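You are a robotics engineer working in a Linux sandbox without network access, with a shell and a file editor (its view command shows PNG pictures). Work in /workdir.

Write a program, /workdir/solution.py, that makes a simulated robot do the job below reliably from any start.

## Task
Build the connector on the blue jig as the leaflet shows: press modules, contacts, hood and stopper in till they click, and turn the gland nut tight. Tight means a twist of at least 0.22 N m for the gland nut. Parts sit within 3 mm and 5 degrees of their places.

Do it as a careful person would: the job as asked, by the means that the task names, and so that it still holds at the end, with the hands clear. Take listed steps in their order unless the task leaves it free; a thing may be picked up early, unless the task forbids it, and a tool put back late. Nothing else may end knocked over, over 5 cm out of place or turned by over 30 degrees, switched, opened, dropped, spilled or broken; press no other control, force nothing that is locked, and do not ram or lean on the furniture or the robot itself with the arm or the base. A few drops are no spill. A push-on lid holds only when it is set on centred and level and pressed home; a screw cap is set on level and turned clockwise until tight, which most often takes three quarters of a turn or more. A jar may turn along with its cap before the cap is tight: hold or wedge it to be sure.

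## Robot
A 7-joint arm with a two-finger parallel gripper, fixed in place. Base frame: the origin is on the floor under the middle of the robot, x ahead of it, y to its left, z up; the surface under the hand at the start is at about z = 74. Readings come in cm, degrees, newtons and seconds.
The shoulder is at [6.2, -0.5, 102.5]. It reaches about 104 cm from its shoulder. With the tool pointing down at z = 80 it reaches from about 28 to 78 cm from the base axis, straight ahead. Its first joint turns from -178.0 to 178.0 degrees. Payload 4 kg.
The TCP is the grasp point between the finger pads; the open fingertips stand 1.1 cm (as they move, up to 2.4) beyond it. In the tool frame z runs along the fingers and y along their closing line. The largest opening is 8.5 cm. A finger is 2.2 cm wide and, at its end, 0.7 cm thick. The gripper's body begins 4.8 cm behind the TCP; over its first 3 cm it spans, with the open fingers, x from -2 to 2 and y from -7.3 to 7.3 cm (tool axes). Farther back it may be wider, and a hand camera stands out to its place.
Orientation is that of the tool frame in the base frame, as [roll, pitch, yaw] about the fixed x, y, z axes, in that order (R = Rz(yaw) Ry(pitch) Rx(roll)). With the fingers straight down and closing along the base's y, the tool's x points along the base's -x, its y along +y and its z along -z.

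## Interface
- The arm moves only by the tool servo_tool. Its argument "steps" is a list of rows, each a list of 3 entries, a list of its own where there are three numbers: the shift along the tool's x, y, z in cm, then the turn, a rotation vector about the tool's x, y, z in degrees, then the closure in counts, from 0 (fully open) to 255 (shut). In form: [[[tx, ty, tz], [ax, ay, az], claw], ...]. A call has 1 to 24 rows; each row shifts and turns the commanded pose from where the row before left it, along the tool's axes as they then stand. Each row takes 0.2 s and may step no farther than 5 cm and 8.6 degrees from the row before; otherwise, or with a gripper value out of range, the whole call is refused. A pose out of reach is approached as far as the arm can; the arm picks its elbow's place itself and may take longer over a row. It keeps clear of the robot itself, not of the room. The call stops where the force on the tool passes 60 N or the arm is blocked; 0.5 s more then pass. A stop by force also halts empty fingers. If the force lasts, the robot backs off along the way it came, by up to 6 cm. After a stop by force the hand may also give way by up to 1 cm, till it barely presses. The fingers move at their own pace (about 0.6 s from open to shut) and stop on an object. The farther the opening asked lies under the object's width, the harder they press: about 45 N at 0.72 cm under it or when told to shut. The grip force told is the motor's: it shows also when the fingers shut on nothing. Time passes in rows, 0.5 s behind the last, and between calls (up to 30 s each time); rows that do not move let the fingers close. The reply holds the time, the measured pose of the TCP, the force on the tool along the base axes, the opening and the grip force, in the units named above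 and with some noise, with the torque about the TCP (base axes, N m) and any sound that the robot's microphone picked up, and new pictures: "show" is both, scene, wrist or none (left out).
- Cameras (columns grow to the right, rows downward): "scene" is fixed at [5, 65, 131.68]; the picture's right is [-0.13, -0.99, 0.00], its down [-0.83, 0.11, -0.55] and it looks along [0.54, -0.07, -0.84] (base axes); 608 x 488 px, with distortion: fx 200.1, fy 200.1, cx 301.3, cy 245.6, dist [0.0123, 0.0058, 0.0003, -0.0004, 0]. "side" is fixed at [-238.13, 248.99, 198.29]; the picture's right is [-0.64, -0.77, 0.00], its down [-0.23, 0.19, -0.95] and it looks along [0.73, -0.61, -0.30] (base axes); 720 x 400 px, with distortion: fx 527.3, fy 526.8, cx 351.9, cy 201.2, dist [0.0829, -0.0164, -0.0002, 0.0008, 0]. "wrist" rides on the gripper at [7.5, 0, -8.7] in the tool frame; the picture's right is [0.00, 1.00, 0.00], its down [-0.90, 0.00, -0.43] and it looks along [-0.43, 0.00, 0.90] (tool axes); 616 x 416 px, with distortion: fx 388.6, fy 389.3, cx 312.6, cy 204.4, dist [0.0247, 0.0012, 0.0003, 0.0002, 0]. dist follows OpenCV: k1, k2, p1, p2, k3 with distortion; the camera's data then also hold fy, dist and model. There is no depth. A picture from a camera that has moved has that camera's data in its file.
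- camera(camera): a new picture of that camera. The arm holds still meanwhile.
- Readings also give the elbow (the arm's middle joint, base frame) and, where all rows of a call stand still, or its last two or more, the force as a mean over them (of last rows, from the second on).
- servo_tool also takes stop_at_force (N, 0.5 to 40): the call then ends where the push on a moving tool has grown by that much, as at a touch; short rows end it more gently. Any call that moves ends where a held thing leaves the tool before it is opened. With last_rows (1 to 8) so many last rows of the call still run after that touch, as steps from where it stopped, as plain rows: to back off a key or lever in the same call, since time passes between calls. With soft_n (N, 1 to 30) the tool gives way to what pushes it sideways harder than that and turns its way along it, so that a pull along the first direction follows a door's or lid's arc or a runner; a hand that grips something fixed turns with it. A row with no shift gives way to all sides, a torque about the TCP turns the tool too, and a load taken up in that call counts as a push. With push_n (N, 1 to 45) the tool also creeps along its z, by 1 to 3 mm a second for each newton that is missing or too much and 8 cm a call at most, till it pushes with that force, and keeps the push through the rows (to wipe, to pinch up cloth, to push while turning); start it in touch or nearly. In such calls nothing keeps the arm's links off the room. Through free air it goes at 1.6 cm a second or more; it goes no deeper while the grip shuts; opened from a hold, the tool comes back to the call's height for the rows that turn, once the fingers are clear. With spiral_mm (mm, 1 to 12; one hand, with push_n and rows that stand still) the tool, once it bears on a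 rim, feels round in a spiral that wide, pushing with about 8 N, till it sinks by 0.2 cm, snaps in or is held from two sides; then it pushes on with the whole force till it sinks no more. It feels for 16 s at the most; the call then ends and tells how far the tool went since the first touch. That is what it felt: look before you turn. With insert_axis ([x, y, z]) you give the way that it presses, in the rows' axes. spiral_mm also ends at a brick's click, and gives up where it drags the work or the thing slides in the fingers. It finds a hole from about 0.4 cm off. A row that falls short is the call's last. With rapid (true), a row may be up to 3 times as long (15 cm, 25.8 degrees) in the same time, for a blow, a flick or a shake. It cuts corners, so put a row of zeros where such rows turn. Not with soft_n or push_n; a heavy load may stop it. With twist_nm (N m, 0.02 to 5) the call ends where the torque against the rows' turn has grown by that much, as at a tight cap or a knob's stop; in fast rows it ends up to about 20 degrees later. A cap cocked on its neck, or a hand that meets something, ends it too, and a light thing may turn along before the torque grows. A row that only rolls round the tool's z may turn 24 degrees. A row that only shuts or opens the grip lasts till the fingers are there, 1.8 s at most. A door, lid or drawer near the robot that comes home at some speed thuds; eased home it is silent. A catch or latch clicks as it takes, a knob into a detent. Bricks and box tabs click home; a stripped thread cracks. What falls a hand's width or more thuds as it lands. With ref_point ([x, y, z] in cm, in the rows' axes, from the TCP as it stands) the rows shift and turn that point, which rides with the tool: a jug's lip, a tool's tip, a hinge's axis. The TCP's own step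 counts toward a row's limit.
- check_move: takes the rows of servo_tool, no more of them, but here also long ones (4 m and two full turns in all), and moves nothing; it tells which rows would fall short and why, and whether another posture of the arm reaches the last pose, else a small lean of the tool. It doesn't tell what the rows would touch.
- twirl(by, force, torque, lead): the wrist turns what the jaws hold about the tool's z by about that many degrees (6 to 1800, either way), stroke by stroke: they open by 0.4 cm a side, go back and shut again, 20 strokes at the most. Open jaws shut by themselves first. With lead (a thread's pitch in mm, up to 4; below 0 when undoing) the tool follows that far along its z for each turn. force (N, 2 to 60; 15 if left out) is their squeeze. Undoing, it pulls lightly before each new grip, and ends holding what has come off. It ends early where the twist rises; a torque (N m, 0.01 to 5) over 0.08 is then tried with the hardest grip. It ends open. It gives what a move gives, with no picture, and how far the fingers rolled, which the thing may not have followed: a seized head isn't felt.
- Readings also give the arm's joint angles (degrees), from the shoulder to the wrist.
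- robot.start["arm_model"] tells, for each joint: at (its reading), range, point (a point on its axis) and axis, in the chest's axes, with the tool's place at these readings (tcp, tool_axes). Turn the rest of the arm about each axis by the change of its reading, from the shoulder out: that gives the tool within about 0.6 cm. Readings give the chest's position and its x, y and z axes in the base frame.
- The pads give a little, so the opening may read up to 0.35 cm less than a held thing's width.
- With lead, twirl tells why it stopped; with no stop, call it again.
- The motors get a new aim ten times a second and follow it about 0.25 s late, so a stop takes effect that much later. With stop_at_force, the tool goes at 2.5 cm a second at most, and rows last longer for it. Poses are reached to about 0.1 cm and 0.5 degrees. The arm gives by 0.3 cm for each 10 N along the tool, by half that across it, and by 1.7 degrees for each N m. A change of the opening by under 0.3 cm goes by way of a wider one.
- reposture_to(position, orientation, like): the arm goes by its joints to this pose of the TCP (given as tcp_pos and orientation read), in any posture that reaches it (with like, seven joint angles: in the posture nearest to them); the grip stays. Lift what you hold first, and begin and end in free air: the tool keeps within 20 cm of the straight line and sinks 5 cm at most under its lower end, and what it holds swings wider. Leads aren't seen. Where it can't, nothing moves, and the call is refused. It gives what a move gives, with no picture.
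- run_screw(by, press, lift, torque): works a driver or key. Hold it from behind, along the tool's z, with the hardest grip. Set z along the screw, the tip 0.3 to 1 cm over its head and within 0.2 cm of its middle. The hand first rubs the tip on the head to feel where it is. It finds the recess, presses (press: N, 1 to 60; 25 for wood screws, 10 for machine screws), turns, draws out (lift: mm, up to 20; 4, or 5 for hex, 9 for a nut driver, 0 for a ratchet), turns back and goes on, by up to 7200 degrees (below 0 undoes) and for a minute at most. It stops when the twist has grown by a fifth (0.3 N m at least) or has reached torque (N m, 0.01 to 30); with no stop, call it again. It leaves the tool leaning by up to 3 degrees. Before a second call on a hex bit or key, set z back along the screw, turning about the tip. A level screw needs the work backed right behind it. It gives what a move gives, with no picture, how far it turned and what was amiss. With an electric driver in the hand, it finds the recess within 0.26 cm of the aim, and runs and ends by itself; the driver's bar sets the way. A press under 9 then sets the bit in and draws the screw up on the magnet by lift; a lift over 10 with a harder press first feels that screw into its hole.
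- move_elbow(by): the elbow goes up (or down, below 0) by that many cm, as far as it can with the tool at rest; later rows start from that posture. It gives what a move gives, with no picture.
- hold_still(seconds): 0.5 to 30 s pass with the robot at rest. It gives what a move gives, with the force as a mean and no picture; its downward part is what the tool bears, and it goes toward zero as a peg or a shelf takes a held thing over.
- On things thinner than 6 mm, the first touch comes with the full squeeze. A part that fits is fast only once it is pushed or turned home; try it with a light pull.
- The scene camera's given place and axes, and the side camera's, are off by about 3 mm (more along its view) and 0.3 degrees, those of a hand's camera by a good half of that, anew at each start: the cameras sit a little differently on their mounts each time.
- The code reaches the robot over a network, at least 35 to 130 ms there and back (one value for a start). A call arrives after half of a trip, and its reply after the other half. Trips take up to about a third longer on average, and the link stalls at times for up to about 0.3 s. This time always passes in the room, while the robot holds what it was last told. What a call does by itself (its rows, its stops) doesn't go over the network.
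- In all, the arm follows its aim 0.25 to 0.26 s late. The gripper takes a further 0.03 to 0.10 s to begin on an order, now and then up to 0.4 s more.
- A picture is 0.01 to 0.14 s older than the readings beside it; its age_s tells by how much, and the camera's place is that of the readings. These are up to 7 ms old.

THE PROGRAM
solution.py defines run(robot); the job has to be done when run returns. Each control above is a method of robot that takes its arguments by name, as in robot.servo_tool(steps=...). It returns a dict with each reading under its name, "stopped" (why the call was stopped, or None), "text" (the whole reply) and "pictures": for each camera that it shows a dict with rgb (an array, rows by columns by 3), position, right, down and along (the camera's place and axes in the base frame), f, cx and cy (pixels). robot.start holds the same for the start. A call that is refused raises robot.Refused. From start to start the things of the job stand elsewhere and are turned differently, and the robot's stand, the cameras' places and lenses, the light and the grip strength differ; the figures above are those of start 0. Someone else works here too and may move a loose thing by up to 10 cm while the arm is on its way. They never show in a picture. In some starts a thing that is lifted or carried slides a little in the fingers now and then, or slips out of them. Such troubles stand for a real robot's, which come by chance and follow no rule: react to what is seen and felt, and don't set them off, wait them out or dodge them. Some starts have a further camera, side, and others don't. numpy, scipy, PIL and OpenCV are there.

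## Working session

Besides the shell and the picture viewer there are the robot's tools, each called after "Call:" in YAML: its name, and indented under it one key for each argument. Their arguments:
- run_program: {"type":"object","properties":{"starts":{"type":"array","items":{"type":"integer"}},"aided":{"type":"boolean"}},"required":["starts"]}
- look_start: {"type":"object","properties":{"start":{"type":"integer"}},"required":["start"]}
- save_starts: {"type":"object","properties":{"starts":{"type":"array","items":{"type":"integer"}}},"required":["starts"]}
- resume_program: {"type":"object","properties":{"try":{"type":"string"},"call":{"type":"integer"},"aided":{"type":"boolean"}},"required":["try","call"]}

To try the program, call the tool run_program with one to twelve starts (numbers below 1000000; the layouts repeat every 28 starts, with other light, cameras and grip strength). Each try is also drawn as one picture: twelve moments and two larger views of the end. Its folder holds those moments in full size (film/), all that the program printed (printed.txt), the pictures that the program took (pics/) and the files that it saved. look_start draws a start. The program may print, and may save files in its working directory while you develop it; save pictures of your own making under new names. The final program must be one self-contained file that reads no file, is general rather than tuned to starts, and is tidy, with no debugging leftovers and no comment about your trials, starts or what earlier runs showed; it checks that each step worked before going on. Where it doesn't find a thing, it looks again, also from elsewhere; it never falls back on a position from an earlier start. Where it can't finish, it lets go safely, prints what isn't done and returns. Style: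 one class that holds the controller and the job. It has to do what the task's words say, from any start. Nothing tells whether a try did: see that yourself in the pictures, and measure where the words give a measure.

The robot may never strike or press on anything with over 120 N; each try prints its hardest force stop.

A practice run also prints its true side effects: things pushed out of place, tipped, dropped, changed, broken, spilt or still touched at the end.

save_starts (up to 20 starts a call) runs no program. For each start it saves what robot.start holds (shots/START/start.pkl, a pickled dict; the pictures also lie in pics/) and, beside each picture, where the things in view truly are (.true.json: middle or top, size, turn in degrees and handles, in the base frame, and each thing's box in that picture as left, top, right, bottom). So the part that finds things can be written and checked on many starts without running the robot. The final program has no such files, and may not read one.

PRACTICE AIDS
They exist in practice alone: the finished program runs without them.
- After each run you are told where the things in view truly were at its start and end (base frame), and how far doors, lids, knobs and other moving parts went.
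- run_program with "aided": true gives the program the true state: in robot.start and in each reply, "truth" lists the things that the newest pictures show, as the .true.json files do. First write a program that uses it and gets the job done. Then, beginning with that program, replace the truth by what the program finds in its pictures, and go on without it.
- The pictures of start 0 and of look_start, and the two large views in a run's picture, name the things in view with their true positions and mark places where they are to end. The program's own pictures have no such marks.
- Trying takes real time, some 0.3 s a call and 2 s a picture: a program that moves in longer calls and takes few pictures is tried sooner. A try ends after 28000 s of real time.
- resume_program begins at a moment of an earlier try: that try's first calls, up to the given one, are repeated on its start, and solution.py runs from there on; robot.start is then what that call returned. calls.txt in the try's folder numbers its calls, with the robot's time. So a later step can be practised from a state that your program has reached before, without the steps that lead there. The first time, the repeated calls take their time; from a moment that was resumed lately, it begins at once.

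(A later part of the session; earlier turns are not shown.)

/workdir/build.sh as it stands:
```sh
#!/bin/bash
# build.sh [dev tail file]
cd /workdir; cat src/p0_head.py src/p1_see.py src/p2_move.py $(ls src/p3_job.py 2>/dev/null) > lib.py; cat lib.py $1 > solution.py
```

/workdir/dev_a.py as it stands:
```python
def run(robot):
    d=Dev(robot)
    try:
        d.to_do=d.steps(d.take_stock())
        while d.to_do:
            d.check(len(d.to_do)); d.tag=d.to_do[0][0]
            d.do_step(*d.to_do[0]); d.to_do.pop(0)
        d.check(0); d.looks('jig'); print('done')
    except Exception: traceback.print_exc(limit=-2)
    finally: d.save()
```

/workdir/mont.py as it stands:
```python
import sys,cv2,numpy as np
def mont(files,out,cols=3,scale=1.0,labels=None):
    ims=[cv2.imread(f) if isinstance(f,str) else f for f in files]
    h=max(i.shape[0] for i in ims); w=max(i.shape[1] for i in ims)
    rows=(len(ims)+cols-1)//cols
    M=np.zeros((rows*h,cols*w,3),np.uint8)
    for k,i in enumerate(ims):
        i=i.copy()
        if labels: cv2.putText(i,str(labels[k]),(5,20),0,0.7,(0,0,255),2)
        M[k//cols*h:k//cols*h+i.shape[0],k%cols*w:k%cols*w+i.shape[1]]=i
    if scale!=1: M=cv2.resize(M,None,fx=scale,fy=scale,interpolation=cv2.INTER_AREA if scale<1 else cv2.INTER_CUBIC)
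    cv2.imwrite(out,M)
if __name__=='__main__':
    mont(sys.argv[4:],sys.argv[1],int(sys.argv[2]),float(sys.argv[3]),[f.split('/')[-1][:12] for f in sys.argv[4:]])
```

```bash
cd /workdir && cat src/p1_see.py
```

```text
    # ---------------------------------------------------------------- pictures

    def snap(self):
        """A picture from the wrist, with what is needed to measure in it."""
        picture = self.robot.camera(camera="wrist")["pictures"]["wrist"]
        return self.view_of(picture)

    def view_of(self, picture):
        view = SimpleNamespace(picture=picture, tool=self.tool, opening=self.reading["grip_width"], shades={},
                               image=cv2.GaussianBlur(picture["rgb"].astype(np.float32), (0, 0), 0.6))
        view.past_fingers = self.free_mask(view, [(view.tool, self.fingers(view.opening, 0.12))])
        view.free = view.past_fingers
        if self.held:
            view.free = view.free & self.free_mask(view, [(view.tool @ self.held.grip, self.held.kind.solids)])
        on_table = self.shade(view, "yellow", 1.0)
        grey = view.image[..., 0]
        view.level = np.median(grey[on_table]) if on_table.mean() > 0.03 else np.percentile(grey[view.free], 75)
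        view.shades = {}
        return view

    @staticmethod
    def fingers(opening, pad=0.0):
        """The fingers and their links as prisms in the tool frame."""
        tip, half = fingertip(opening), opening / 2
        parts = ((1.1, 0, 0.75, 0, 3.8), (0.9, 0.5, 1.35, 0.6, 3.8), (1.4, 0.2, 2.1, 3.2, 4.6),
                 (1.95, 0.1, 3.2, 4.0, 7.5))
        return [box(a + pad, (outer - inner) / 2 + pad, tip - high - pad, tip - low + pad,
                    y=sign * (half + (outer + inner) / 2))
                for sign in (-1, 1) for a, inner, outer, low, high in parts]

    def eye(self, view):
        return view.tool @ self.mount

    def project(self, view, points, eye=None):
        picture = view.picture
        local = carry(inverse(self.eye(view) if eye is None else eye), points)
        depth = np.maximum(local[..., 2], 0.5)
        x, y = np.clip(local[..., 0] / depth, -3, 3), np.clip(local[..., 1] / depth, -3, 3)
        k1, k2, p1, p2 = picture.get("dist", np.zeros(4))[:4]
        r2 = x * x + y * y
        scale = 1 + (k1 + k2 * np.minimum(r2, 1.5)) * np.minimum(r2, 1.5)
        u = x * scale + 2 * p1 * x * y + p2 * (r2 + 2 * x * x)
        v = y * scale + p1 * (r2 + 2 * y * y) + 2 * p2 * x * y
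        return np.stack([picture["f"] * u + picture["cx"], picture.get("fy", picture["f"]) * v + picture["cy"]], -1)

    def free_mask(self, view, bodies):
        """The pixels that these bodies, given as (pose, prisms), leave free."""
        mask = np.ones(view.picture["rgb"].shape[:2], np.uint8)
        for pose, prisms in bodies:
            for prism in prisms:
                rim = border(prism, 0.3)[0] if prism.a == prism.r else corners(prism) * (1, 1, 0)
                pixels = self.project(view, carry(pose, np.r_[rim + (0, 0, prism.z0), rim + (0, 0, prism.z1)]))
                cv2.fillConvexPoly(mask, cv2.convexHull(np.round(pixels).astype(np.int32)), 0)
        return cv2.erode(mask, np.ones((5, 5)), borderValue=0) > 0

    def shade(self, view, colour, level=None):
        """The pixels of a colour."""
        if colour not in view.shades:
            smooth = cv2.GaussianBlur(view.image, (0, 0), 0.6)
            hue, saturation, value = cv2.split(cv2.cvtColor((smooth * self.balance).astype(np.float32),
                                                            cv2.COLOR_RGB2HSV))
            channels = (np.where(hue > 320, hue - 360, hue), saturation, value / (level or view.level))
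            ranges = SHADES[colour][:2] if level else SHADES[colour]
            inside = [(channel >= low) & (channel <= high) for channel, (low, high) in zip(channels, ranges)]
            view.shades[colour] = np.all(inside, axis=0) & view.past_fingers
        return view.shades[colour]

    @staticmethod
    def lookup(image, pixels):
        """The nearest pixels' values; zero outside the picture's margin for masks."""
        columns = np.clip(np.rint(pixels[..., 0]).astype(int), 0, image.shape[1] - 1)
        rows = np.clip(np.rint(pixels[..., 1]).astype(int), 0, image.shape[0] - 1)
        return image[rows, columns]

    # ---------------------------------------------------------------- fitting

    def bodies(self, without=()):
        return [(thing.pose, thing.kind.solids) for name, thing in self.things.items() if name not in without]

    @staticmethod
    def gap(bodies, points, reach=6.0):
        """The distance of each point from the nearest body, up to reach."""
        least = np.full(points.shape[:-1], reach)
        flat = points.reshape(-1, 3)
        for pose, prisms in bodies:
            local = carry(inverse(pose), flat)
            low, high = local.min(0) - reach, local.max(0) + reach
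            for p in prisms:
                if (p.x + p.a > low[0] and p.x - p.a < high[0] and p.y + p.b > low[1] and p.y - p.b < high[1]
                        and p.z1 > low[2] and p.z0 < high[2]):
                    least = np.minimum(least, distance(p, local).reshape(least.shape))
        return least

    def in_sight(self, view, points, bodies, mask):
        rays = unit(self.eye(view)[:3, 3] - points)
        steps = np.r_[0.12, np.arange(0.3, 4, 0.3), np.arange(4, 10, 0.6), 11, 13, 16, 20]
        steps = steps[steps < np.linalg.norm(self.eye(view)[:3, 3] - points, axis=1).min()]
        hidden = self.gap(bodies, points[:, None] + steps[:, None] * rays[:, None], 0.1).min(1) < -0.04
        return ~hidden & self.lookup(mask, self.project(view, points))

    def contour(self, view, kind, pose):
        """What of a thing's outlines faces the camera: points, tangents, outward normals, dark side."""
        eye = carry(inverse(pose), self.eye(view)[:3, 3])
        up = np.array([0, 0, 1.0])
        rows = []
        for prism, side, dark, bevel in kind.outlines:
            points, normals = border(prism, 0.5)
            normals = normals * side
            near = np.sum((eye - points) * normals, 1) > 0
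            low, high = (prism.z0 + bevel / 3, prism.z1 - bevel)
            points = points - bevel * normals + np.where(near, low, high)[:, None] * up
            tangents = np.cross(up, normals)
            outward = unit(np.cross(tangents, eye - points))
            outward *= np.sign(np.sum(outward * normals, 1) + np.where(near, -1, 1) * outward[:, 2]
                               * (prism.z1 > prism.z0))[:, None]
            points = points + bevel * np.where(near[:, None], normals - up / 3, outward)
            rows.append(np.c_[points, tangents, outward, np.full(len(points), dark * side)])
            toward = (eye - (prism.x, prism.y, 0)) * (1, 1, 0)
            if side > 0 and prism.z1 - prism.z0 > 1 and near.any():
                for sign in (-1, 1):
                    edge = np.zeros(3)
                    for _ in range(3):
                        normal = sign * unit(np.cross(up, toward - edge))
                        edge = np.sign(normal) * (prism.a - prism.r, prism.b - prism.r, 0) + prism.r * normal
                    for z in np.arange(prism.z0 + 0.3, prism.z1 - 0.2 - bevel, 0.4):
                        rows.append(np.r_[edge + (prism.x, prism.y, z), up, normal, dark][None])
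        rows = np.concatenate(rows)
        return carry(pose, rows[:, :3]), rows[:, 3:6] @ pose[:3, :3].T, rows[:, 6:9] @ pose[:3, :3].T, rows[:, 9]

    def edges(self, view, parts, others, span, mask):
        """Seeks the edges of parts, given as (kind, pose), within span pixels of where they are expected."""
        points, tangents, outward, dark = map(np.concatenate, zip(*(self.contour(view, *part) for part in parts)))
        bodies = others + [(pose, kind.solids) for kind, pose in parts]
        seen = (self.in_sight(view, points + 0.06 * outward, bodies, mask)
                & self.in_sight(view, points - 0.1 * outward, others, mask))
        share = seen.mean()
        if not seen.any():
            return None
        points, tangents, outward, dark = points[seen], tangents[seen], outward[seen], dark[seen]
        pixels = self.project(view, points)
        along = unit(self.project(view, points + 0.01 * tangents) - pixels)
        across = along[:, ::-1] * (1, -1)
        across *= np.sign(np.sum(across * (self.project(view, points + 0.01 * outward) - pixels), 1))[:, None]
        offsets = np.arange(-span - 1, span + 1.01, 0.25)
        profile = 0
        for slide in (-1, 0, 1):
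            at = ((pixels + slide * along)[:, None] + offsets[:, None] * across[:, None]).astype(np.float32)
            profile = profile + cv2.remap(view.image, at[..., 0], at[..., 1], cv2.INTER_LINEAR,
                                          borderMode=cv2.BORDER_REPLICATE) / 3
        change = (profile[:, 6:] - profile[:, :-6]) * 180 / view.level
        offsets = offsets[3:-3]
        strength = np.where(dark[:, None] == 0, np.linalg.norm(change, axis=2), dark[:, None] * change.sum(2) / 1.73)
        left, middle, right = strength[:, :-2], strength[:, 1:-1], strength[:, 2:]
        peaks = np.where((middle >= left) & (middle >= right) & (middle > 5), middle, 0)
        best = np.argmax(np.sqrt(peaks) * np.exp(-0.5 * (offsets[1:-1] / span) ** 2), 1)
        pick = np.arange(len(best)), best
        bend = np.minimum(left[pick] - 2 * middle[pick] + right[pick], -1e-6)
        offset = offsets[1:-1][best] + 0.25 * np.clip((left[pick] - right[pick]) / (2 * bend), -1, 1)
        return SimpleNamespace(view=view, points=points, across=across, found=pixels + offset[:, None] * across,
                               weight=np.minimum(peaks[pick] / 20, 1), offset=offset, share=share)

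    def fit(self, views, parts, spread, others, spans=(8, 5, 3, 2), tolerance=0.08, in_hand=False, mount_spread=None,
            frame=None):
        """Moves parts, given as (kind, pose), as one body onto the edges in the views.

        spread: how far the body may be off in each of the six directions of frame (by default the first
        part's pose). With mount_spread, the camera's place on the hand is corrected too.
        Returns the motion, the share of the visible outline that matches, and the share that is visible.
        """
        frame = parts[0][1] if frame is None else frame
        spread = np.r_[spread, np.zeros(6) if mount_spread is None else mount_spread]
        free = np.nonzero(spread)[0]
        state, mount = np.zeros(12), self.mount
        slack = {id(view): max(1.0, tolerance * self.scale(view, frame)) for view in views}

        def motion(values):
            return frame @ nudge(values[:6]) @ inverse(frame)

        def misses(values, back):
            return np.concatenate([np.sum(e.across * (self.project(
                e.view, carry(motion(values) @ back, e.points), e.view.tool @ mount @ nudge(values[6:])) - e.found), 1)
                for e in found])

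        for span in (*spans, None):
            moved = [(kind, motion(state) @ pose) for kind, pose in parts]
            found = [self.edges(view, moved, others, span or round(slack[id(view)]) + 1.5,
                                view.past_fingers if in_hand else view.free) for view in views]
            found = [e for e in found if e]
            if not found:
                return SimpleNamespace(motion=np.eye(4), match=0.0, share=0.0, change=state[:6])
            weight = np.concatenate([e.weight for e in found])
            back = inverse(motion(state))
            for _ in range(4 if span and len(free) else 0):
                miss = misses(state, back)
                slopes = np.stack([misses(state + 0.01 * np.eye(12)[i], back) - miss for i in free], 1) * 100
                trust = weight / (1 + (miss / max(0.5, span / 4)) ** 2)
                prior = 1 / spread[free] ** 2
                state[free] -= np.linalg.solve(slopes.T @ (trust[:, None] * slopes) + np.diag(prior),
                                               slopes.T @ (trust * miss) + prior * state[free])
            self.mount = mount @ nudge(state[6:])
        close = np.concatenate([np.abs(e.offset) < slack[id(e.view)] for e in found])
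        return SimpleNamespace(motion=motion(state), match=np.mean(close * np.minimum(2 * weight, 1)),
                               share=max(e.share for e in found), change=state[:6])

    def scale(self, view, pose):
        """Pixels per cm at a pose."""
        return view.picture["f"] / apart(self.eye(view), pose)

    def colour_share(self, views, kind, pose, others):
        """The share of a thing's visible spots that have its colour."""
        spots = carry(pose, kind.spots)
        hits = [self.lookup(self.shade(view, kind.colour), self.project(view, spots))
                [self.in_sight(view, spots, others + [(pose, kind.solids)], view.free)] for view in views]
        hits = np.concatenate(hits)
        return hits.mean() if len(hits) else 0.0

    # ---------------------------------------------------------------- finding

    def flattened(self, views, masks, kind, points):
        """Maps over a level grid of points: in how many views each is in sight, has the kind's colour,
        and lies on an edge, the last for four directions."""
        maps = np.zeros((6, *points.shape[:2]), np.float32)
        for view, mask in zip(views, masks):
            pixels = self.project(view, points).astype(np.float32)
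            seen = cv2.remap(np.uint8(mask), pixels, None, cv2.INTER_NEAREST)
            if seen.any():
                flat = cv2.remap(view.image, pixels, None, cv2.INTER_LINEAR) / np.float32(0.25 * view.level)
                maps[0] += seen
                maps[1] += seen * cv2.remap(np.uint8(self.shade(view, kind.colour)), pixels, None, cv2.INTER_NEAREST)
                for k, way in enumerate(np.array([(1, 0), (1, 1), (0, 1), (-1, 1)])):
                    change = np.roll(flat, way, (0, 1)) - np.roll(flat, -way, (0, 1))
                    maps[2 + k] += seen * np.minimum(np.sqrt(np.einsum("ijk,ijk->ij", change, change)), 1)
        return maps

    def guesses(self, views, masks, kind, turns, low, high, count):
        """The best few poses for a kind, by its colour and top outlines, between two corners on the table."""
        rims = [(*border(o.prism, 1.5), o.prism.z1) for o in kind.outlines[:5]
                if o.prism.z1 >= kind.spots[0, 2] - 1.5]
        rim = np.concatenate([points + (0, 0, z) for points, _, z in rims])
        normals = np.concatenate([normals for _, normals, _ in rims])
        margin = int(np.linalg.norm(np.r_[rim, kind.spots][:, :2], axis=1).max() / kind.step) + 2
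        rows, columns = np.maximum((high - low)[:2] // kind.step, 1).astype(int)
        cells = np.mgrid[-margin:rows + margin, -margin:columns + margin, 0:1][..., 0].transpose(1, 2, 0)
        layers = {}

        def share(points, channels):
            hits, tries = np.zeros((2, rows, columns), np.float32)
            for (i, j), z, channel in zip(np.rint(points[:, :2] / kind.step).astype(int) + margin,
                                          points[:, 2].round(1), channels):
                if z not in layers:
                    layers[z] = self.flattened(views, masks, kind, carry(self.table, low + cells * kind.step + (0, 0, z)))
                tries += layers[z][0, i:i + rows, j:j + columns]
                hits += layers[z][channel, i:i + rows, j:j + columns]
            return hits / np.maximum(tries + 0.15 * len(points), 0.8 * len(points))

        score, which = np.zeros((rows, columns), np.float32), np.zeros((rows, columns), int)
        for index, pose in enumerate(turns):
            ways = np.rint(heading(pose[:3, :3] @ normals.T) / 45).astype(int) % 4
            new = share(carry(pose, kind.spots), [1] * len(kind.spots)) * share(carry(pose, rim), 2 + ways)
            which[new > score] = index
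            score = np.maximum(score, new)
        best = []
        while len(best) < count and score.max() > 0.08:
            i, j = np.unravel_index(score.argmax(), score.shape)
            best.append((score[i, j], self.table @ shift(*low + np.array([i, j, 0]) * kind.step) @ turns[which[i, j]]))
            score[max(i - 5, 0):i + 6, max(j - 5, 0):j + 6] = 0
        return best

    def footing(self, pose, name):
        """How likely a thing is to stand at the height of a pose, going by what is under it."""
        floor = 0.0
        for stand in {"block", "rest"} & set(self.things) - {name}:
            thing = self.things[stand]
            if distance(thing.kind.solids[0]._replace(z1=99), carry(inverse(thing.pose), pose[:3, 3] + (0, 0, 1))) < 0:
                floor = top(thing.kind)
        return 1.0 if abs(pose[2, 3] - self.table_z - floor) < 0.8 else 0.7

    def find(self, views, name, around=None, radius=120.0):
        """Seeks a thing in views, all over the table or round a point, and notes it down if it is there."""
        kind = self.kinds[sort_of(name)]
        middle = np.zeros(2) if around is None else carry(inverse(self.table), around)[:2]
        low = np.maximum(middle - radius, -self.table_size / 2)
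        high = np.minimum(middle + radius, self.table_size / 2)
        size = np.linalg.norm(kind.spots[:, :2], axis=1).max()
        turns = [turn(z=yaw) for yaw in np.arange(0, kind.period or 1, np.degrees(1.5 * kind.step / size))]
        if name == "leaflet":
            turns = [turn(z=yaw) @ turn(x=SHEET_SLOPE) for yaw in range(-120, -59, 2)]
        others = self.bodies([name])
        rivals = [(thing.pose, thing.kind.solids) for other, thing in self.things.items() if other != name
                  and (other == "leaflet" or kind.colour == "wood"
                       or thing.kind.colour in ALIKE.get(kind.colour, (kind.colour,)))]
        masks = [view.free & self.free_mask(view, rivals) for view in views]
        guesses = [guess for level in kind.levels
                   for guess in self.guesses(views, masks, kind, turns, np.r_[low, level], np.r_[high, level], 3)]
        guesses = sorted(((rough * self.footing(pose, name), pose) for rough, pose in guesses), key=lambda g: -g[0])
        best = None
        for rough, pose in guesses[:4]:
            if best and rough < 0.6 * guesses[0][0] and best.score > 0.5:
                break
            near = self.showing(views, kind, pose)
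            pose, match = self.refine(near, name, pose, others)
            score = match * self.colour_share(near, kind, pose, others) if near else 0
            if score > 0.4 and (not best or score ** 2 * rough > best.score ** 2 * best.rough):
                best = SimpleNamespace(kind=kind, pose=pose, score=score, rough=rough)
        if best:
            self.things[name] = best
        return bool(best)

    def showing(self, views, kind, pose):
        """The views that take in a good part of a thing."""
        return [view for view in views if self.lookup(view.free, self.project(view, carry(pose, kind.spots))).mean() > 0.3]

    def refine(self, views, name, pose, others):
        """Fits a thing that stands level; housing and hood may also lean on something."""
        kind = self.kinds[sort_of(name)]
        level = shift(*pose[:3, 3]) @ turn(z=heading(pose[:3, 0]))
        spread = (1, 1, 0, 0, 0, 10 if kind.period else 0)
        spans, tolerance = ((8, 5, 3, 2), 0.1) if kind.step < 0.5 else ((13, 8, 5, 4), 0.5 * kind.step)
        result = self.fit(views, [(kind, pose)], spread, others, spans, tolerance, frame=level)
        if name in ("housing", "hood") and len(views) > 1:
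            leaning = self.fit(views, [(kind, pose)], (1, 1, 1, 8, 8, 10), others, (13, 10, 8, 6, 4, 3, 2), tolerance)
            if leaning.match > result.match + 0.04 and np.linalg.norm(leaning.change[3:5]) > 1.5:
                result = leaning
        return result.motion @ pose, result.match
```

```bash
cd /workdir && cat src/p2_move.py; cat dev.py; cat show.py
```

```text
    # ---------------------------------------------------------------- the arm

    def take(self, reply):
        """Notes down a reply's readings."""
        self.reading = reply
        self.tool = shift(*reply["tcp_pos"])
        self.tool[:3, :3] = Rotation.from_euler("xyz", reply["orientation"], degrees=True).as_matrix()
        self.clicked |= any(word in str(reply.get("heard")) for word in ("snap", "click"))
        return reply

    def forward(self, joints):
        """The tool's pose at these joint angles, with a point on each joint's axis and the axes."""
        pose, points, axes = self.chest, [], []
        for angle, at, point, axis in zip(joints, self.arm["at"], self.arm["point"], self.arm["axis"]):
            point, axis = np.array(point), np.array(axis)
            points.append(carry(pose, point))
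            axes.append(pose[:3, :3] @ axis)
            link = turn(*axis * (angle - at))
            link[:3, 3] = point - link[:3, :3] @ point
            pose = pose @ link
        tool = shift(*self.arm["tcp"])
        tool[:3, :3] = np.array(self.arm["tool_axes"]).T
        return pose @ tool, np.array(points), np.array(axes)

    def azimuth(self, point):
        return heading(point - self.shoulder)

    def solve(self, pose, strict=True):
        """Joint angles with the elbow up for a pose; None where it is too near the arm's limits."""
        _, points, _ = self.forward(self.arm["at"])
        wrist = carry(pose, np.array([0, 0, -np.linalg.norm(points[5] - carry(self.chest, np.array(self.arm["tcp"])))]))
        stretch = np.linalg.norm(points[3] - points[1]) + np.linalg.norm(points[5] - points[3])
        span = np.linalg.norm(wrist - points[1])
        if strict and (span > stretch - 1.0 or np.linalg.norm((wrist - self.shoulder)[:2]) < 17):
            return None
        swing = self.azimuth(wrist)
        joints = np.array([swing, 25, 0, 85, 0, 60, wrap(heading(pose[:3, 1]) + 90 - swing)])
        moving = [0, 1, 3, 4, 5, 6]
        for _ in range(40):
            tool, points, axes = self.forward(joints)
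            error = np.r_[pose[:3, 3] - tool[:3, 3], 30 * cv2.Rodrigues((pose @ inverse(tool))[:3, :3])[0].ravel()]
            if np.linalg.norm(error) < 0.05:
                break
            slopes = np.r_[np.cross(axes, tool[:3, 3] - points).T, 30 * axes.T][:, moving]
            step = np.degrees(np.linalg.solve(slopes.T @ slopes + np.eye(6), slopes.T @ error))
            joints[moving] += step * min(1, 25 / np.abs(step).max())
        joints[6] = wrap(joints[6])
        low, high = np.array(self.arm["range"]).T
        fits = np.all((joints > low + 6) & (joints < high - 6)) and abs(joints[6]) < 155 and joints[5] > 15
        return joints if not strict or (fits and np.linalg.norm(error) < 0.2) else None

    def send(self, poses, **options):
        """Runs the tool through poses, one row each. Returns why it stopped, if it did."""
        rows, last = [], self.tool
        for pose in poses:
            step = inverse(last) @ pose
            rows.append([step[:3, 3].round(4).tolist(), turn_of(step).round(4).tolist(), self.claw])
            last = pose
        for first in range(0, len(rows), 24):
            if self.take(self.robot.servo_tool(steps=rows[first:first + 24], **options))["stopped"]:
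                break
        return self.reading["stopped"]

    def line(self, goal, pace=2.0, **options):
        """A straight move of pace cm a row."""
        start = self.tool
        spin = turn_of(inverse(start) @ goal)
        count = int(max(apart(start, goal) / pace, np.linalg.norm(spin) / 7)) + 1
        way = goal[:3, 3] - start[:3, 3]
        return self.send([shift(*way * t) @ start @ turn(*spin * t) for t in np.arange(1, count + 1) / count], **options)

    def sink(self, goal, heights, point=(0, 0, 2), slack=0.08):
        """Comes down by way of these heights over a pose, and makes up for the sideways miss of a point on the tool."""
        for height in heights:
            if self.line(shift(z=height) @ goal, 1.0):
                raise Trouble("stopped on the way down: " + self.reading["stopped"])
        for _ in range(2):
            miss = (carry(goal, np.array(point)) - carry(self.tool, np.array(point))) * (1, 1, 0)
            if np.linalg.norm(miss) < slack:
                break
            self.line(shift(*0.6 * miss) @ self.tool)

    def lower(self, level, force, pace):
        """Straight down till the TCP is at a level, or the push has grown to a force. Returns whether it has."""
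        return bool(self.line(shift(z=level - self.tool[2, 3]) @ self.tool, pace, stop_at_force=force))

    def lift(self, height):
        if self.line(shift(z=height) @ self.tool, 1.2):
            raise Trouble("stopped on the way up: " + self.reading["stopped"])

    def open_to(self, opening, move=True):
        self.claw = int(round(np.interp(opening, (0, 1.0, 1.8, 3.55, 5.21, 6.85, 8.5), (255, 225, 200, 150, 100, 50, 0))))
        if move:
            self.send([self.tool])

    # ---------------------------------------------------------------- keeping clear

    def hand_points(self, opening, load=None):
        """Balls (x, y, z, radius) in the tool frame that stand for the hand and the part it carries."""
        tip, half = fingertip(opening), opening / 2
        balls = []
        for sign in (-1, 1):
            for back, across, out, radius in ((0.25, 0.85, 0.25, 0.25), (0.25, 0.85, 0.5, 0.25),
                                              *((h, 0.75, 0.35, 0.35) for h in (0.9, 1.6, 2.3, 3.0)),
                                              *((h, 0.5, 0.85, 0.45) for h in (1.1, 1.8, 2.5, 3.2)),
                                              (3.9, 0.8, 1.4, 0.6), (4.5, 1.35, 0.7, 0.6), (5.1, 0.8, 2.55, 0.65),
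                                              (5.6, 1.35, 0.6, 0.6), (6.3, 0.8, 2.5, 0.65), (7.5, 0.8, 2.4, 0.8)):
                balls += [(x, sign * (half + out), tip - back, radius) for x in (-across, 0, across)]
        balls += [(x, y, -6.3, 1.3) for x in (-0.8, 0.8) for y in (-2.5, 0, 2.5)]
        balls += [(0, y, -8.5, 2.0) for y in (-4.6, 4.6)]
        balls += [(0, 0, z, 4.2) for z in (-10.5, -13, -15, -17, -20, -23, -27)] + [(0, 0, -31, 5.5)]
        balls += [(8.2, y, -9.7, 2.4) for y in (-0.6, 0.6)] + [(5, 0, -11.5, 1.8)]
        balls += [(5.6, y, -15.3, 2.4) for y in (-3, 0, 3)]
        balls += [(-4.5, y, z, 1.6) for y in (-1, 1) for z in (-9.1, -11.4)]
        if load:
            skin = [border(prism, 1.0)[0] + (0, 0, z) for prism in load.kind.solids[:4] for z in (prism.z0, prism.z1)]
            balls += [(*point, 0) for point in carry(load.grip, np.concatenate(skin))]
        return np.array(balls)

    def clearance(self, poses, opening, without=(), load=None):
        """The least gap between the hand at these poses and anything known."""
        balls = self.hand_points(opening, load)
        points = np.array([carry(pose, balls[:, :3]) for pose in poses])
        gaps = self.gap(self.room + self.bodies(without), points, 10.0)
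        if "leaflet" in self.things:
            gaps = np.minimum(gaps, self.gap(self.bodies(set(self.things) - {"leaflet"}), points, 10.0) - 0.6)
        return np.min(gaps - balls[:, 3])

    def joint_path(self, start, goal):
        """Poses along the joints' straight way between two poses, easing in and out."""
        first, last = self.solve(start, strict=False), self.solve(goal, strict=False)
        dense = [self.forward(first + (last - first) * t)[0] for t in np.linspace(0, 1, 13)]
        rows = max(max(apart(a, b) / 4.2, np.linalg.norm(turn_of(inverse(a) @ b)) / 7.5)
                   for a, b in zip(dense, dense[1:])) * 12
        pace = np.ones(int(rows) + 3)
        pace[[0, -1]] = 0.4
        return [self.forward(first + (last - first) * t)[0] for t in (np.cumsum(pace) / pace.sum())[:-1]] + [goal]

    def height(self, pose):
        """How far the lowest point of the hand and its load is over the table."""
        balls = self.hand_points(self.reading["grip_width"], self.held)
        return np.min(carry(pose, balls[:, :3])[:, 2] - balls[:, 3]) - self.table_z

    def raised(self, pose, height, pull, least=0.0):
        """The pose lifted to a height over the table and drawn in by pull, or by what the arm's reach asks."""
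        outward = unit((pose[:3, 3] - self.shoulder) * (1, 1, 0))
        lifted = shift(z=max(least, height - self.height(pose))) @ pose
        for way in sorted(range(-30, 16, 2), key=lambda way: abs(way + pull)):
            if self.solve(shift(*outward * way) @ lifted) is not None:
                return shift(*outward * way) @ lifted
        return pose

    def travel(self, goal):
        """Goes to a pose in free air by a way that keeps clear of everything known."""
        opening = self.reading["grip_width"] if self.held else max(self.reading["grip_width"], 8.5 - self.claw / 31)
        ends = self.clearance([self.tool, goal], opening, load=self.held)
        near = np.linalg.norm((goal - self.tool)[:2, 3]) < 13
        best = None
        for height, pull in ((0, 0), (12, 0), (18, 0), (12, 10), (18, 10), (18, 20), (30, 6), (30, 20))[0 if near else 1:]:
            stops = [self.tool, goal]
            if height:
                stops[1:1] = [self.raised(stop, height, pull) for stop in stops]
            legs = [self.joint_path(a, b) for a, b in zip(stops, stops[1:]) if np.abs(a - b).max() > 1e-3]
            if not legs:
                return
            poses = [pose for leg in legs for pose in leg]
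            middle = [pose for pose in poses if min(apart(pose, stops[0]), apart(pose, goal)) > 7]
            spare = self.clearance(poses, opening, load=self.held) - min(ends - 0.2, 1.5)
            if middle:
                spare = min(spare, self.clearance(middle, opening, load=self.held) - 3.0)
            if best is None or spare > best[0]:
                best = spare, poses
            if spare >= 0:
                break
        if best[0] < -1.5:
            raise Trouble("no clear way")
        if self.send(best[1]):
            raise Trouble("stopped on the way: " + self.reading["stopped"])
        if apart(self.tool, goal) > 0.6:
            self.line(goal)
        ideal = self.forward(self.solve(self.tool, strict=False))[1][3]
        if np.linalg.norm(ideal - self.reading["elbow"]) > 12:
            self.take(self.robot.move_elbow(by=float(ideal[2] - self.reading["elbow"][2] + 0.5)))

    # ---------------------------------------------------------------- taking stock

    def overlook(self, azimuth):
        """A picture from high up, to which the arm goes by its joints."""
        pose = shift(*self.shoulder[:2], self.table_z + 45) @ turn(z=azimuth) @ shift(x=47) @ turn(y=-38) @ DOWN
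        angles = Rotation.from_matrix(pose[:3, :3]).as_euler("xyz", degrees=True)
        try:
            self.take(self.robot.reposture_to(position=pose[:3, 3].tolist(), orientation=angles.tolist(),
                                              like=self.solve(pose, strict=False).tolist()))
        except self.robot.Refused:
            self.travel(pose)
        return self.snap()

    def table_points(self, view):
        """Points at the table's height that show its colour."""
        line = np.arange(-100, 100, 0.5)
        points = np.stack(np.meshgrid(line, line, [self.table_z]), -1).reshape(-1, 3) + (*self.shoulder[:2], 0)
        mask = cv2.morphologyEx(np.uint8(self.shade(view, "table")), cv2.MORPH_OPEN, np.ones((7, 7))) > 0
        return points[self.lookup(mask & view.free, self.project(view, points))]

    def sweep(self):
        """Sweeps the camera along the table from high up."""
        start = min(self.azimuth(self.tool[:3, 3]), MAST_AZIMUTH)
        self.line(shift(z=max(0, self.table_z + 36 - self.tool[2, 3])) @ self.tool, 3)
        views = [self.overlook(start)]
        if self.table is None:
            self.set_balance(views, "yellow")
        points = self.table_points(views[0])
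        if len(points) < 200:
            raise Trouble("no table under the hand")
        for way, limit in ((1, MAST_AZIMUTH), (-1, -120)):
            azimuth = start
            while way * (limit - azimuth) > 6:
                beyond = way * wrap(heading((points - self.shoulder).T) - azimuth)
                if np.sum(beyond > 19) < 20:
                    break
                azimuth += way * min(25, abs(limit - azimuth))
                views.append(self.overlook(azimuth))
                points = np.r_[points, self.table_points(views[-1])]
        if self.table is None:
            self.set_balance(views, "table")
            self.note_table(points)
        return views

    def set_balance(self, views, colour):
        """Takes the colour cast out of the pictures, by the table's colour."""
        tint = np.median(np.concatenate([view.image[self.shade(view, colour)] for view in views]), axis=0)
        self.balance = TABLE_TINT * tint[0] / tint
        for view in views:
            view.shades = {}

    def note_table(self, points):
        """Notes down the table and the walls behind and beside it."""
        middle, size, angle = cv2.minAreaRect(points[:, :2].astype(np.float32))
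        angle += 90 * (size[0] > size[1])
        away = self.azimuth(np.r_[middle, 0])
        self.table = shift(*middle, self.table_z) @ turn(z=away + wrap(angle - away, 180))
        self.table_size = np.sort(size)
        depth, half = self.table_size / 2
        self.room = [(self.table, [box(depth, half, -5, 0), box(10, 150, -70, 31, depth + 10.5),
                                   box(10, 150, -70, 200, depth + 21), box(150, 10, -70, 200, y=-half - 18.5)])]



import pickle,time,os,traceback
np.set_printoptions(legacy="1.25",suppress=True)
TN={'connector jig':'jig','connector housing':'housing','housing gasket':'gasket','rubber grommet':'grommet','orange module':'orange','white module':'white','blue module':'blue','green module':'green','connector hood':'hood','gland nut':'nut','gland stopper':'stopper','connector leaflet':'leaflet','connector parts block':'block','connector shell rest':'rest','power contact':'contact'}
class Wrap:
    def __init__(s,robot,d): s.r=robot; s.n=0; s.start=robot.start; s.Refused=robot.Refused; s.d=d; s.truth=[]
    def __getattr__(s,k):
        f=getattr(s.r,k)
        def g(**a):
            s.n+=1; r=f(**a)
            if 'truth' in r and r['truth']: s.truth=r['truth']
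            if k!='camera':
                o={x:(np.round(y,2).tolist() if x=='insert_axis' else y) for x,y in a.items() if x not in('steps','like','position','orientation')}
                s.d.note(f"  #{s.n} {k[:5]} {len(a.get('steps',[]))} {o or ''} p{r['tcp_pos']} f{r['force']} tq{r['wrist_torque'][2]} w{r['grip_width']} j3 {r['joint angles'][2]} j7 {r['joint angles'][6]} {(r['stopped'] or '').replace('the force on the tool changed by as much as was asked','TOUCH').split('; the commanded')[0]} {r.get('heard') or ''} {r.get('the tool went since the first touch','')}")
            return r
        return g
class Dev(ConnectorBuilder):
    def __init__(s,robot,ck=None):
        s.log=[]; s.out=open('trace.txt','w'); s.tag=''; w=Wrap(robot,s)
        if ck:
            s.__dict__.update(ck['state']); s.robot=w; w.n=ck['n']; s.take(robot.start)
        else: super().__init__(w)
    def note(s,t): s.out.write(t+'\n'); s.out.flush()
    def state(s): return {k:v for k,v in s.__dict__.items() if k not in('robot','log','out','reading')}
    def check(s,label):
        s.note(f'== CK {label} call {s.robot.n} t={s.reading["time"]} cpu={time.process_time():.0f}')
    def view_of(s,picture):
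        import sys
        f=sys._getframe(2); tag=s.tag+' '+f.f_code.co_name+'<'+f.f_back.f_code.co_name
        s.log.append(dict(pic=picture,tool=s.tool,reading={k:v for k,v in s.reading.items() if k not in('pictures','truth')},tag=tag,state=pickle.dumps(plain(s.state())),truth=s.robot.truth))
        s.note(f' pic {len(s.log)-1} {tag}')
        return super().view_of(picture)
    def err(s,name,pose,kind):
        c=carry(pose,np.array([0,0,top(KINDS[sort_of(name)])/2])); T=[t for t in s.robot.truth if TN.get(t['name'])==sort_of(name)]
        if not T or name=='leaflet': return str(c.round(2))
        t=min(T,key=lambda t:np.linalg.norm(c-t['centre'])); return f"{c.round(2)} err {(c-t['centre']).round(2)} yaw {wrap(heading(pose[:3,0])-t['yaw'],kind.period or 1e-9):.1f} tilt {np.degrees(np.arccos(min(1,pose[2,2]))):.1f}/{t['tilt']}"
    def fit(s,*a,**k):
        r=super().fit(*a,**k); s.last=f'm{r.match:.2f} s{r.share:.2f} {r.change.round(2)}'; return r
    def find(s,views,name,*a,**k):
        r=super().find(views,name,*a,**k); t=s.things.get(name)
        s.note(f" find {name} {r} "+(f"{t.score:.2f} {s.err(name,t.pose,t.kind)}" if r else '')); return r
    def track(s,name,*a,**k):
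        r=super().track(name,*a,**k); t=s.things[name]; s.note(f" track {name} {r} {s.last} {s.err(name,t.pose,t.kind)}"); return r
    def check_hold(s,*a,**k):
        v=super().check_hold(*a,**k); h=s.held; s.note(f" hold {s.last[0]:.2f} {s.last[1:]} {s.err(h.name,s.tool@h.grip,h.kind)}"); return v
    def plan(s,*a,**k):
        p=super().plan(*a,**k); s.note(f" plan {p.name} {p.hold[:2]} yaw {p.yaw} lean {np.degrees(np.arcsin(p.hand[2,0])):.0f} cost {p.cost:.2f}"); return p
    def calibrate(s):
        super().calibrate(); s.note(f" calib {s.last} mount {s.mount[:3,3].round(2)} {turn_of(inverse(CAMERA)@s.mount).round(2)} z {s.table_z:.2f} {s.err('jig',s.things['jig'].pose,KINDS['jig'])}")
    def insert(s,*a,**k):
        n=s.held.name; super().insert(*a,**k); s.note(f" inserted left {s.things[n].pose[2,3]-s.table_z-a[0][2]:.2f} clicked {s.clicked}")
    def lies_on(s,name,seat):
        r=super().lies_on(name,seat); t=s.things[name]; s.note(f" lies_on {r} {s.last} {s.err(name,t.pose,t.kind)}"); return r
    def tighten(s,seat):
        r=super().tighten(seat); s.note(f" tightened {r:.0f}"); return r
    def back_off(s):
        import sys; s.note(f" TROUBLE {sys.exc_info()[1]}"); super().back_off()
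    def press(s,*a,**k):
        r=super().press(*a,**k); s.note(f' pressed left {r:.2f} clicked {s.clicked}'); return r
    def save(s): pickle.dump(dict(log=s.log,truth=[],start={k:v for k,v in s.robot.start.items() if k!='pictures'}),open('log.pkl','wb'))
def plain(x):
    if isinstance(x,tuple) and hasattr(x,'_fields'): return {'__nt':type(x).__name__,'v':[plain(y) for y in x]}
    if isinstance(x,SimpleNamespace): return {'__ns':plain(vars(x))}
    if isinstance(x,dict): return {k:plain(v) for k,v in x.items()}
    if isinstance(x,(list,tuple)): return type(x)(plain(y) for y in x)
    return x
def unplain(x):
    if isinstance(x,dict):
        if '__nt' in x: return globals()[x['__nt']](*[unplain(y) for y in x['v']])
        if '__ns' in x: return SimpleNamespace(**unplain(x['__ns']))
        return {k:unplain(v) for k,v in x.items()}
    if isinstance(x,(list,tuple)): return type(x)(unplain(y) for y in x)
    return x
def resume(robot):
    f='/workdir/resume.txt'
    if 'arm_model' in robot.start and robot.start['time']<0.01 or not os.path.exists(f): return Dev(robot)
    return Dev(robot,unplain(pickle.load(open('/workdir/'+open(f).read().strip(),'rb'))))
import sys,glob,pickle,cv2,os,types
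import numpy as np
exec(open('/workdir/lib.py').read()); exec(open('/workdir/dev.py').read())
from mont import mont
def load(d):
    d=d if '/' in d else sorted(glob.glob('runs/'+d+'*'))[-1]
    return pickle.load(open(d+'/log.pkl','rb'))['log']
def at(L,i,after=False):
    """builder in the state of picture i (after: things as at the next picture)"""
    b=ConnectorBuilder.__new__(ConnectorBuilder); b.__dict__.update(unplain(pickle.loads(L[i]['state']))); b.reading=L[i]['reading']; b.tool=L[i]['tool']
    return b,b.view_of(L[i]['pic'])
def draw(b,view,S=1,things=None):
    im=cv2.resize(view.picture['rgb'][...,::-1],None,fx=S,fy=S,interpolation=cv2.INTER_CUBIC)
    T=[(t.kind,t.pose,view.free) for t in b.things.values()] if things is None else things
    if b.held and things is None: T.append((b.held.kind,view.tool@b.held.grip,view.past_fingers))
    for k,p,m in T:
        P=b.contour(view,k,p); ok=b.in_sight(view,P[0]+.06*P[2],[(q,x.solids) for x,q,_ in T],m)
        for q in b.project(view,P[0][ok]): cv2.circle(im,(int(round((q[0]+.5)*S-.5)),int(round((q[1]+.5)*S-.5))),1,(255,0,255),-1)
    return im
if __name__=='__main__':
    L=load(sys.argv[1]); f=sys.argv[2:]; raw='raw' in f
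    sel=[i for i,l in enumerate(L) if any((x.isdigit() and int(x)==i) or (not x.isdigit() and x in l['tag']) for x in f)]
    n=len(sel); cols=1 if n==1 else 2 if n<=4 else 3; S=2.4 if n==1 else 1.5 if n<=4 else 1
    mont([draw(*at(L,i),S,[] if raw else None) for i in sel],'tmp/a.png',cols,1,[f"{i} {L[i]['tag']}" for i in sel])
```

```bash
cd /workdir && ./build.sh "dev.py dev_a.py" && python -c "import solution" && nproc && free -g
```

```text
2
               total        used        free      shared  buff/cache   available
Mem:               3           0           3           0           0           3
Swap:              0           0           0
```

Call:
run_program:
  starts: [0,1,4,7]
  aided: true

```text
start 0: the simulator could not run this start; take another

start 1: the program ran to its end; ended at 231 s after 111 calls; force stops 0; side effects: none; picture: runs/026_start1/film.png
truly, at the start (base frame, cm): connector jig middle [25.8, 29.8, 75.4], turned -22.0 degrees; connector housing middle [60.7, 1.2, 78.1], turned -43.0 degrees; housing gasket middle [54.9, -5.1, 76.5], turned -43.0 degrees; rubber grommet middle [9.1, 59.0, 78.0], turned -45.0 degrees; orange module middle [18.3, 48.3, 79.0], turned 12.0 degrees; power contact middle [5.4, 55.3, 76.7], turned -45.0 degrees; white module middle [12.7, 62.6, 79.0], turned -45.0 degrees; power contact middle [5.4, 47.9, 76.7], turned -45.0 degrees; power contact middle [9.1, 51.6, 76.7], turned -45.0 degrees; blue module middle [20.9, 55.8, 79.0], turned -135.0 degrees; power contact middle [9.1, 44.3, 76.7], turned -45.0 degrees; power contact middle [12.7, 47.9, 76.7], turned -45.0 degrees; green module middle [16.4, 59.0, 79.0], turned -45.0 degrees; power contact middle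 [12.7, 40.6, 76.7], turned -45.0 degrees; power contact middle [16.4, 44.3, 76.7], turned -45.0 degrees; connector hood middle [66.6, 7.5, 80.2], turned -43.0 degrees
truly, at the end (base frame, cm): connector jig middle [25.8, 29.8, 75.4], turned -22.0 degrees; connector housing middle [25.8, 30.1, 78.0], turned -20.0 degrees; housing gasket middle [54.9, -5.1, 76.5], turned -43.0 degrees; orange module middle [18.3, 48.3, 79.0], turned 12.0 degrees; white module middle [12.7, 62.6, 79.0], turned -45.0 degrees; blue module middle [20.9, 55.8, 79.0], turned -135.0 degrees; power contact middle [9.1, 44.3, 76.7], turned -45.0 degrees; power contact middle [12.7, 47.9, 76.7], turned -45.0 degrees; green module middle [16.4, 59.0, 79.0], turned -45.0 degrees; power contact middle [12.7, 40.6, 76.7], turned -45.0 degrees; power contact middle [16.4, 44.3, 76.7], turned -45.0 degrees; connector hood middle [66.6, 7.5, 80.2], turned -43.0 degrees; gland nut middle [14.6, 53.5, 78.0], turned -45.0 degrees; connector leaflet middle [46.2, 39.0, 87.3], turned -44.0 degrees; connector parts block middle [12.7, 51.6, 75.6], turned -45.0 degrees
Trying again: the housing is not home
Trying again: the housing is not home
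Trying again: the fingers did not shut on the housing
Trying again: the housing is not home
Traceback (most recent call last):
  File "solution.py", line 1350, in run
    d.do_step(*d.to_do[0]); d.to_do.pop(0)
    ~~~~~~~~~^^^^^^^^^^^^^
  File "solution.py", line 1257, in do_step
    raise Trouble(f"the {sort} could not be fitted")
<run_path>.Trouble: the housing could not be fitted

start 4: the program ran to its end; ended at 215 s after 101 calls; force stops 0; side effects: none; picture: runs/026_start4/film.png
truly, at the start (base frame, cm): connector jig middle [45.0, 17.3, 75.4], turned 14.0 degrees; connector housing middle [70.9, 6.6, 78.1], turned -54.0 degrees; housing gasket middle [63.9, 1.6, 76.5], turned -54.0 degrees; orange module middle [26.3, 55.1, 79.0], turned -44.0 degrees; white module middle [18.8, 62.3, 79.0], turned -44.0 degrees; blue module middle [27.3, 47.9, 79.0], turned -133.0 degrees; green module middle [22.6, 58.7, 79.0], turned -44.0 degrees; connector hood middle [77.9, 11.7, 80.2], turned -54.0 degrees; gland nut middle [20.8, 53.2, 78.0], turned -44.0 degrees; connector leaflet middle [54.3, 40.0, 87.3], turned -46.0 degrees; connector parts block middle [19.0, 51.3, 75.6], turned -44.0 degrees
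truly, at the end (base frame, cm): connector jig middle [45.1, 16.8, 75.4], turned 14.0 degrees; connector housing middle [45.1, 16.8, 77.3], turned 14.0 degrees; housing gasket middle [63.9, 1.6, 76.5], turned -54.0 degrees; orange module middle [26.3, 55.1, 79.0], turned -44.0 degrees; white module middle [18.8, 62.3, 79.0], turned -44.0 degrees; blue module middle [27.3, 47.9, 79.0], turned -133.0 degrees; green module middle [22.6, 58.7, 79.0], turned -44.0 degrees; connector hood middle [77.9, 11.7, 80.2], turned -54.0 degrees; gland nut middle [20.8, 53.2, 78.0], turned -44.0 degrees; connector leaflet middle [54.3, 40.0, 87.3], turned -46.0 degrees; connector shell rest middle [70.9, 6.6, 75.1], turned -54.0 degrees
Trying again: the housing is not home
Trying again: the fingers touched something beside the housing
Trying again: stopped on the way up: stopped in row 3: the held thing left the tool; the commanded pose is now the measured one
Trying again: the housing is not home
Traceback (most recent call last):
  File "solution.py", line 1350, in run
    d.do_step(*d.to_do[0]); d.to_do.pop(0)
    ~~~~~~~~~^^^^^^^^^^^^^
  File "solution.py", line 1257, in do_step
    raise Trouble(f"the {sort} could not be fitted")
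<run_path>.Trouble: the housing could not be fitted

start 7: the program ran to its end; ended at 205 s after 89 calls; force stops 0; side effects: none; picture: runs/026_start7/film.png
truly, at the start (base frame, cm): connector jig middle [41.2, 6.3, 75.4], turned 74.0 degrees; connector housing middle [55.4, -24.5, 78.1], turned -85.0 degrees; housing gasket middle [46.9, -25.2, 76.5], turned -85.0 degrees; rubber grommet middle [52.5, 53.8, 78.0], turned -90.0 degrees; orange module middle [57.8, 43.4, 79.0], turned -90.0 degrees; power contact middle [42.1, 53.7, 76.7], turned -90.0 degrees; power contact middle [47.3, 53.7, 76.7], turned -90.0 degrees; white module middle [57.7, 53.8, 79.0], turned -90.0 degrees; power contact middle [42.2, 48.5, 76.7], turned -90.0 degrees; power contact middle [47.4, 48.5, 76.7], turned -90.0 degrees; blue module middle [57.8, 38.2, 79.0], turned -90.0 degrees; power contact middle [42.2, 43.3, 76.7], turned -90.0 degrees; power contact middle [47.4, 43.3, 76.7], turned -90.0 degrees; green module middle [57.8, 48.6, 79.0], turned -90.0 degrees; power contact middle [42.2, 38.1, 76.7], turned -90.0 degrees; power contact middle [47.4, 38.1, 76.7], turned -90.0 degrees
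truly, at the end (base frame, cm): connector jig middle [41.2, 6.3, 75.4], turned 74.0 degrees; connector housing middle [41.2, 6.3, 77.3], turned 74.0 degrees; housing gasket middle [46.9, -25.2, 76.5], turned -85.0 degrees; rubber grommet middle [52.5, 53.8, 78.0], turned -90.0 degrees; orange module middle [57.8, 43.4, 79.0], turned -90.0 degrees; power contact middle [42.1, 53.7, 76.7], turned -90.0 degrees; power contact middle [47.3, 53.7, 76.7], turned -90.0 degrees; white module middle [57.7, 53.8, 79.0], turned -90.0 degrees; power contact middle [42.2, 48.5, 76.7], turned -90.0 degrees; power contact middle [47.4, 48.5, 76.7], turned -90.0 degrees; blue module middle [57.8, 38.2, 79.0], turned -90.0 degrees; power contact middle [42.2, 43.3, 76.7], turned -90.0 degrees; power contact middle [47.4, 43.3, 76.7], turned -90.0 degrees; green module middle [57.8, 48.6, 79.0], turned -90.0 degrees; power contact middle [42.2, 38.1, 76.7], turned -90.0 degrees; power contact middle [47.4, 38.1, 76.7], turned -90.0 degrees
Trying again: the housing is not home
Trying again: the fingers did not shut on the housing
Trying again: the fingers did not shut on the housing
Trying again: the fingers did not shut on the housing
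Traceback (most recent call last):
  File "solution.py", line 1350, in run
    d.do_step(*d.to_do[0]); d.to_do.pop(0)
    ~~~~~~~~~^^^^^^^^^^^^^
  File "solution.py", line 1257, in do_step
    raise Trouble(f"the {sort} could not be fitted")
<run_path>.Trouble: the housing could not be fitted
```

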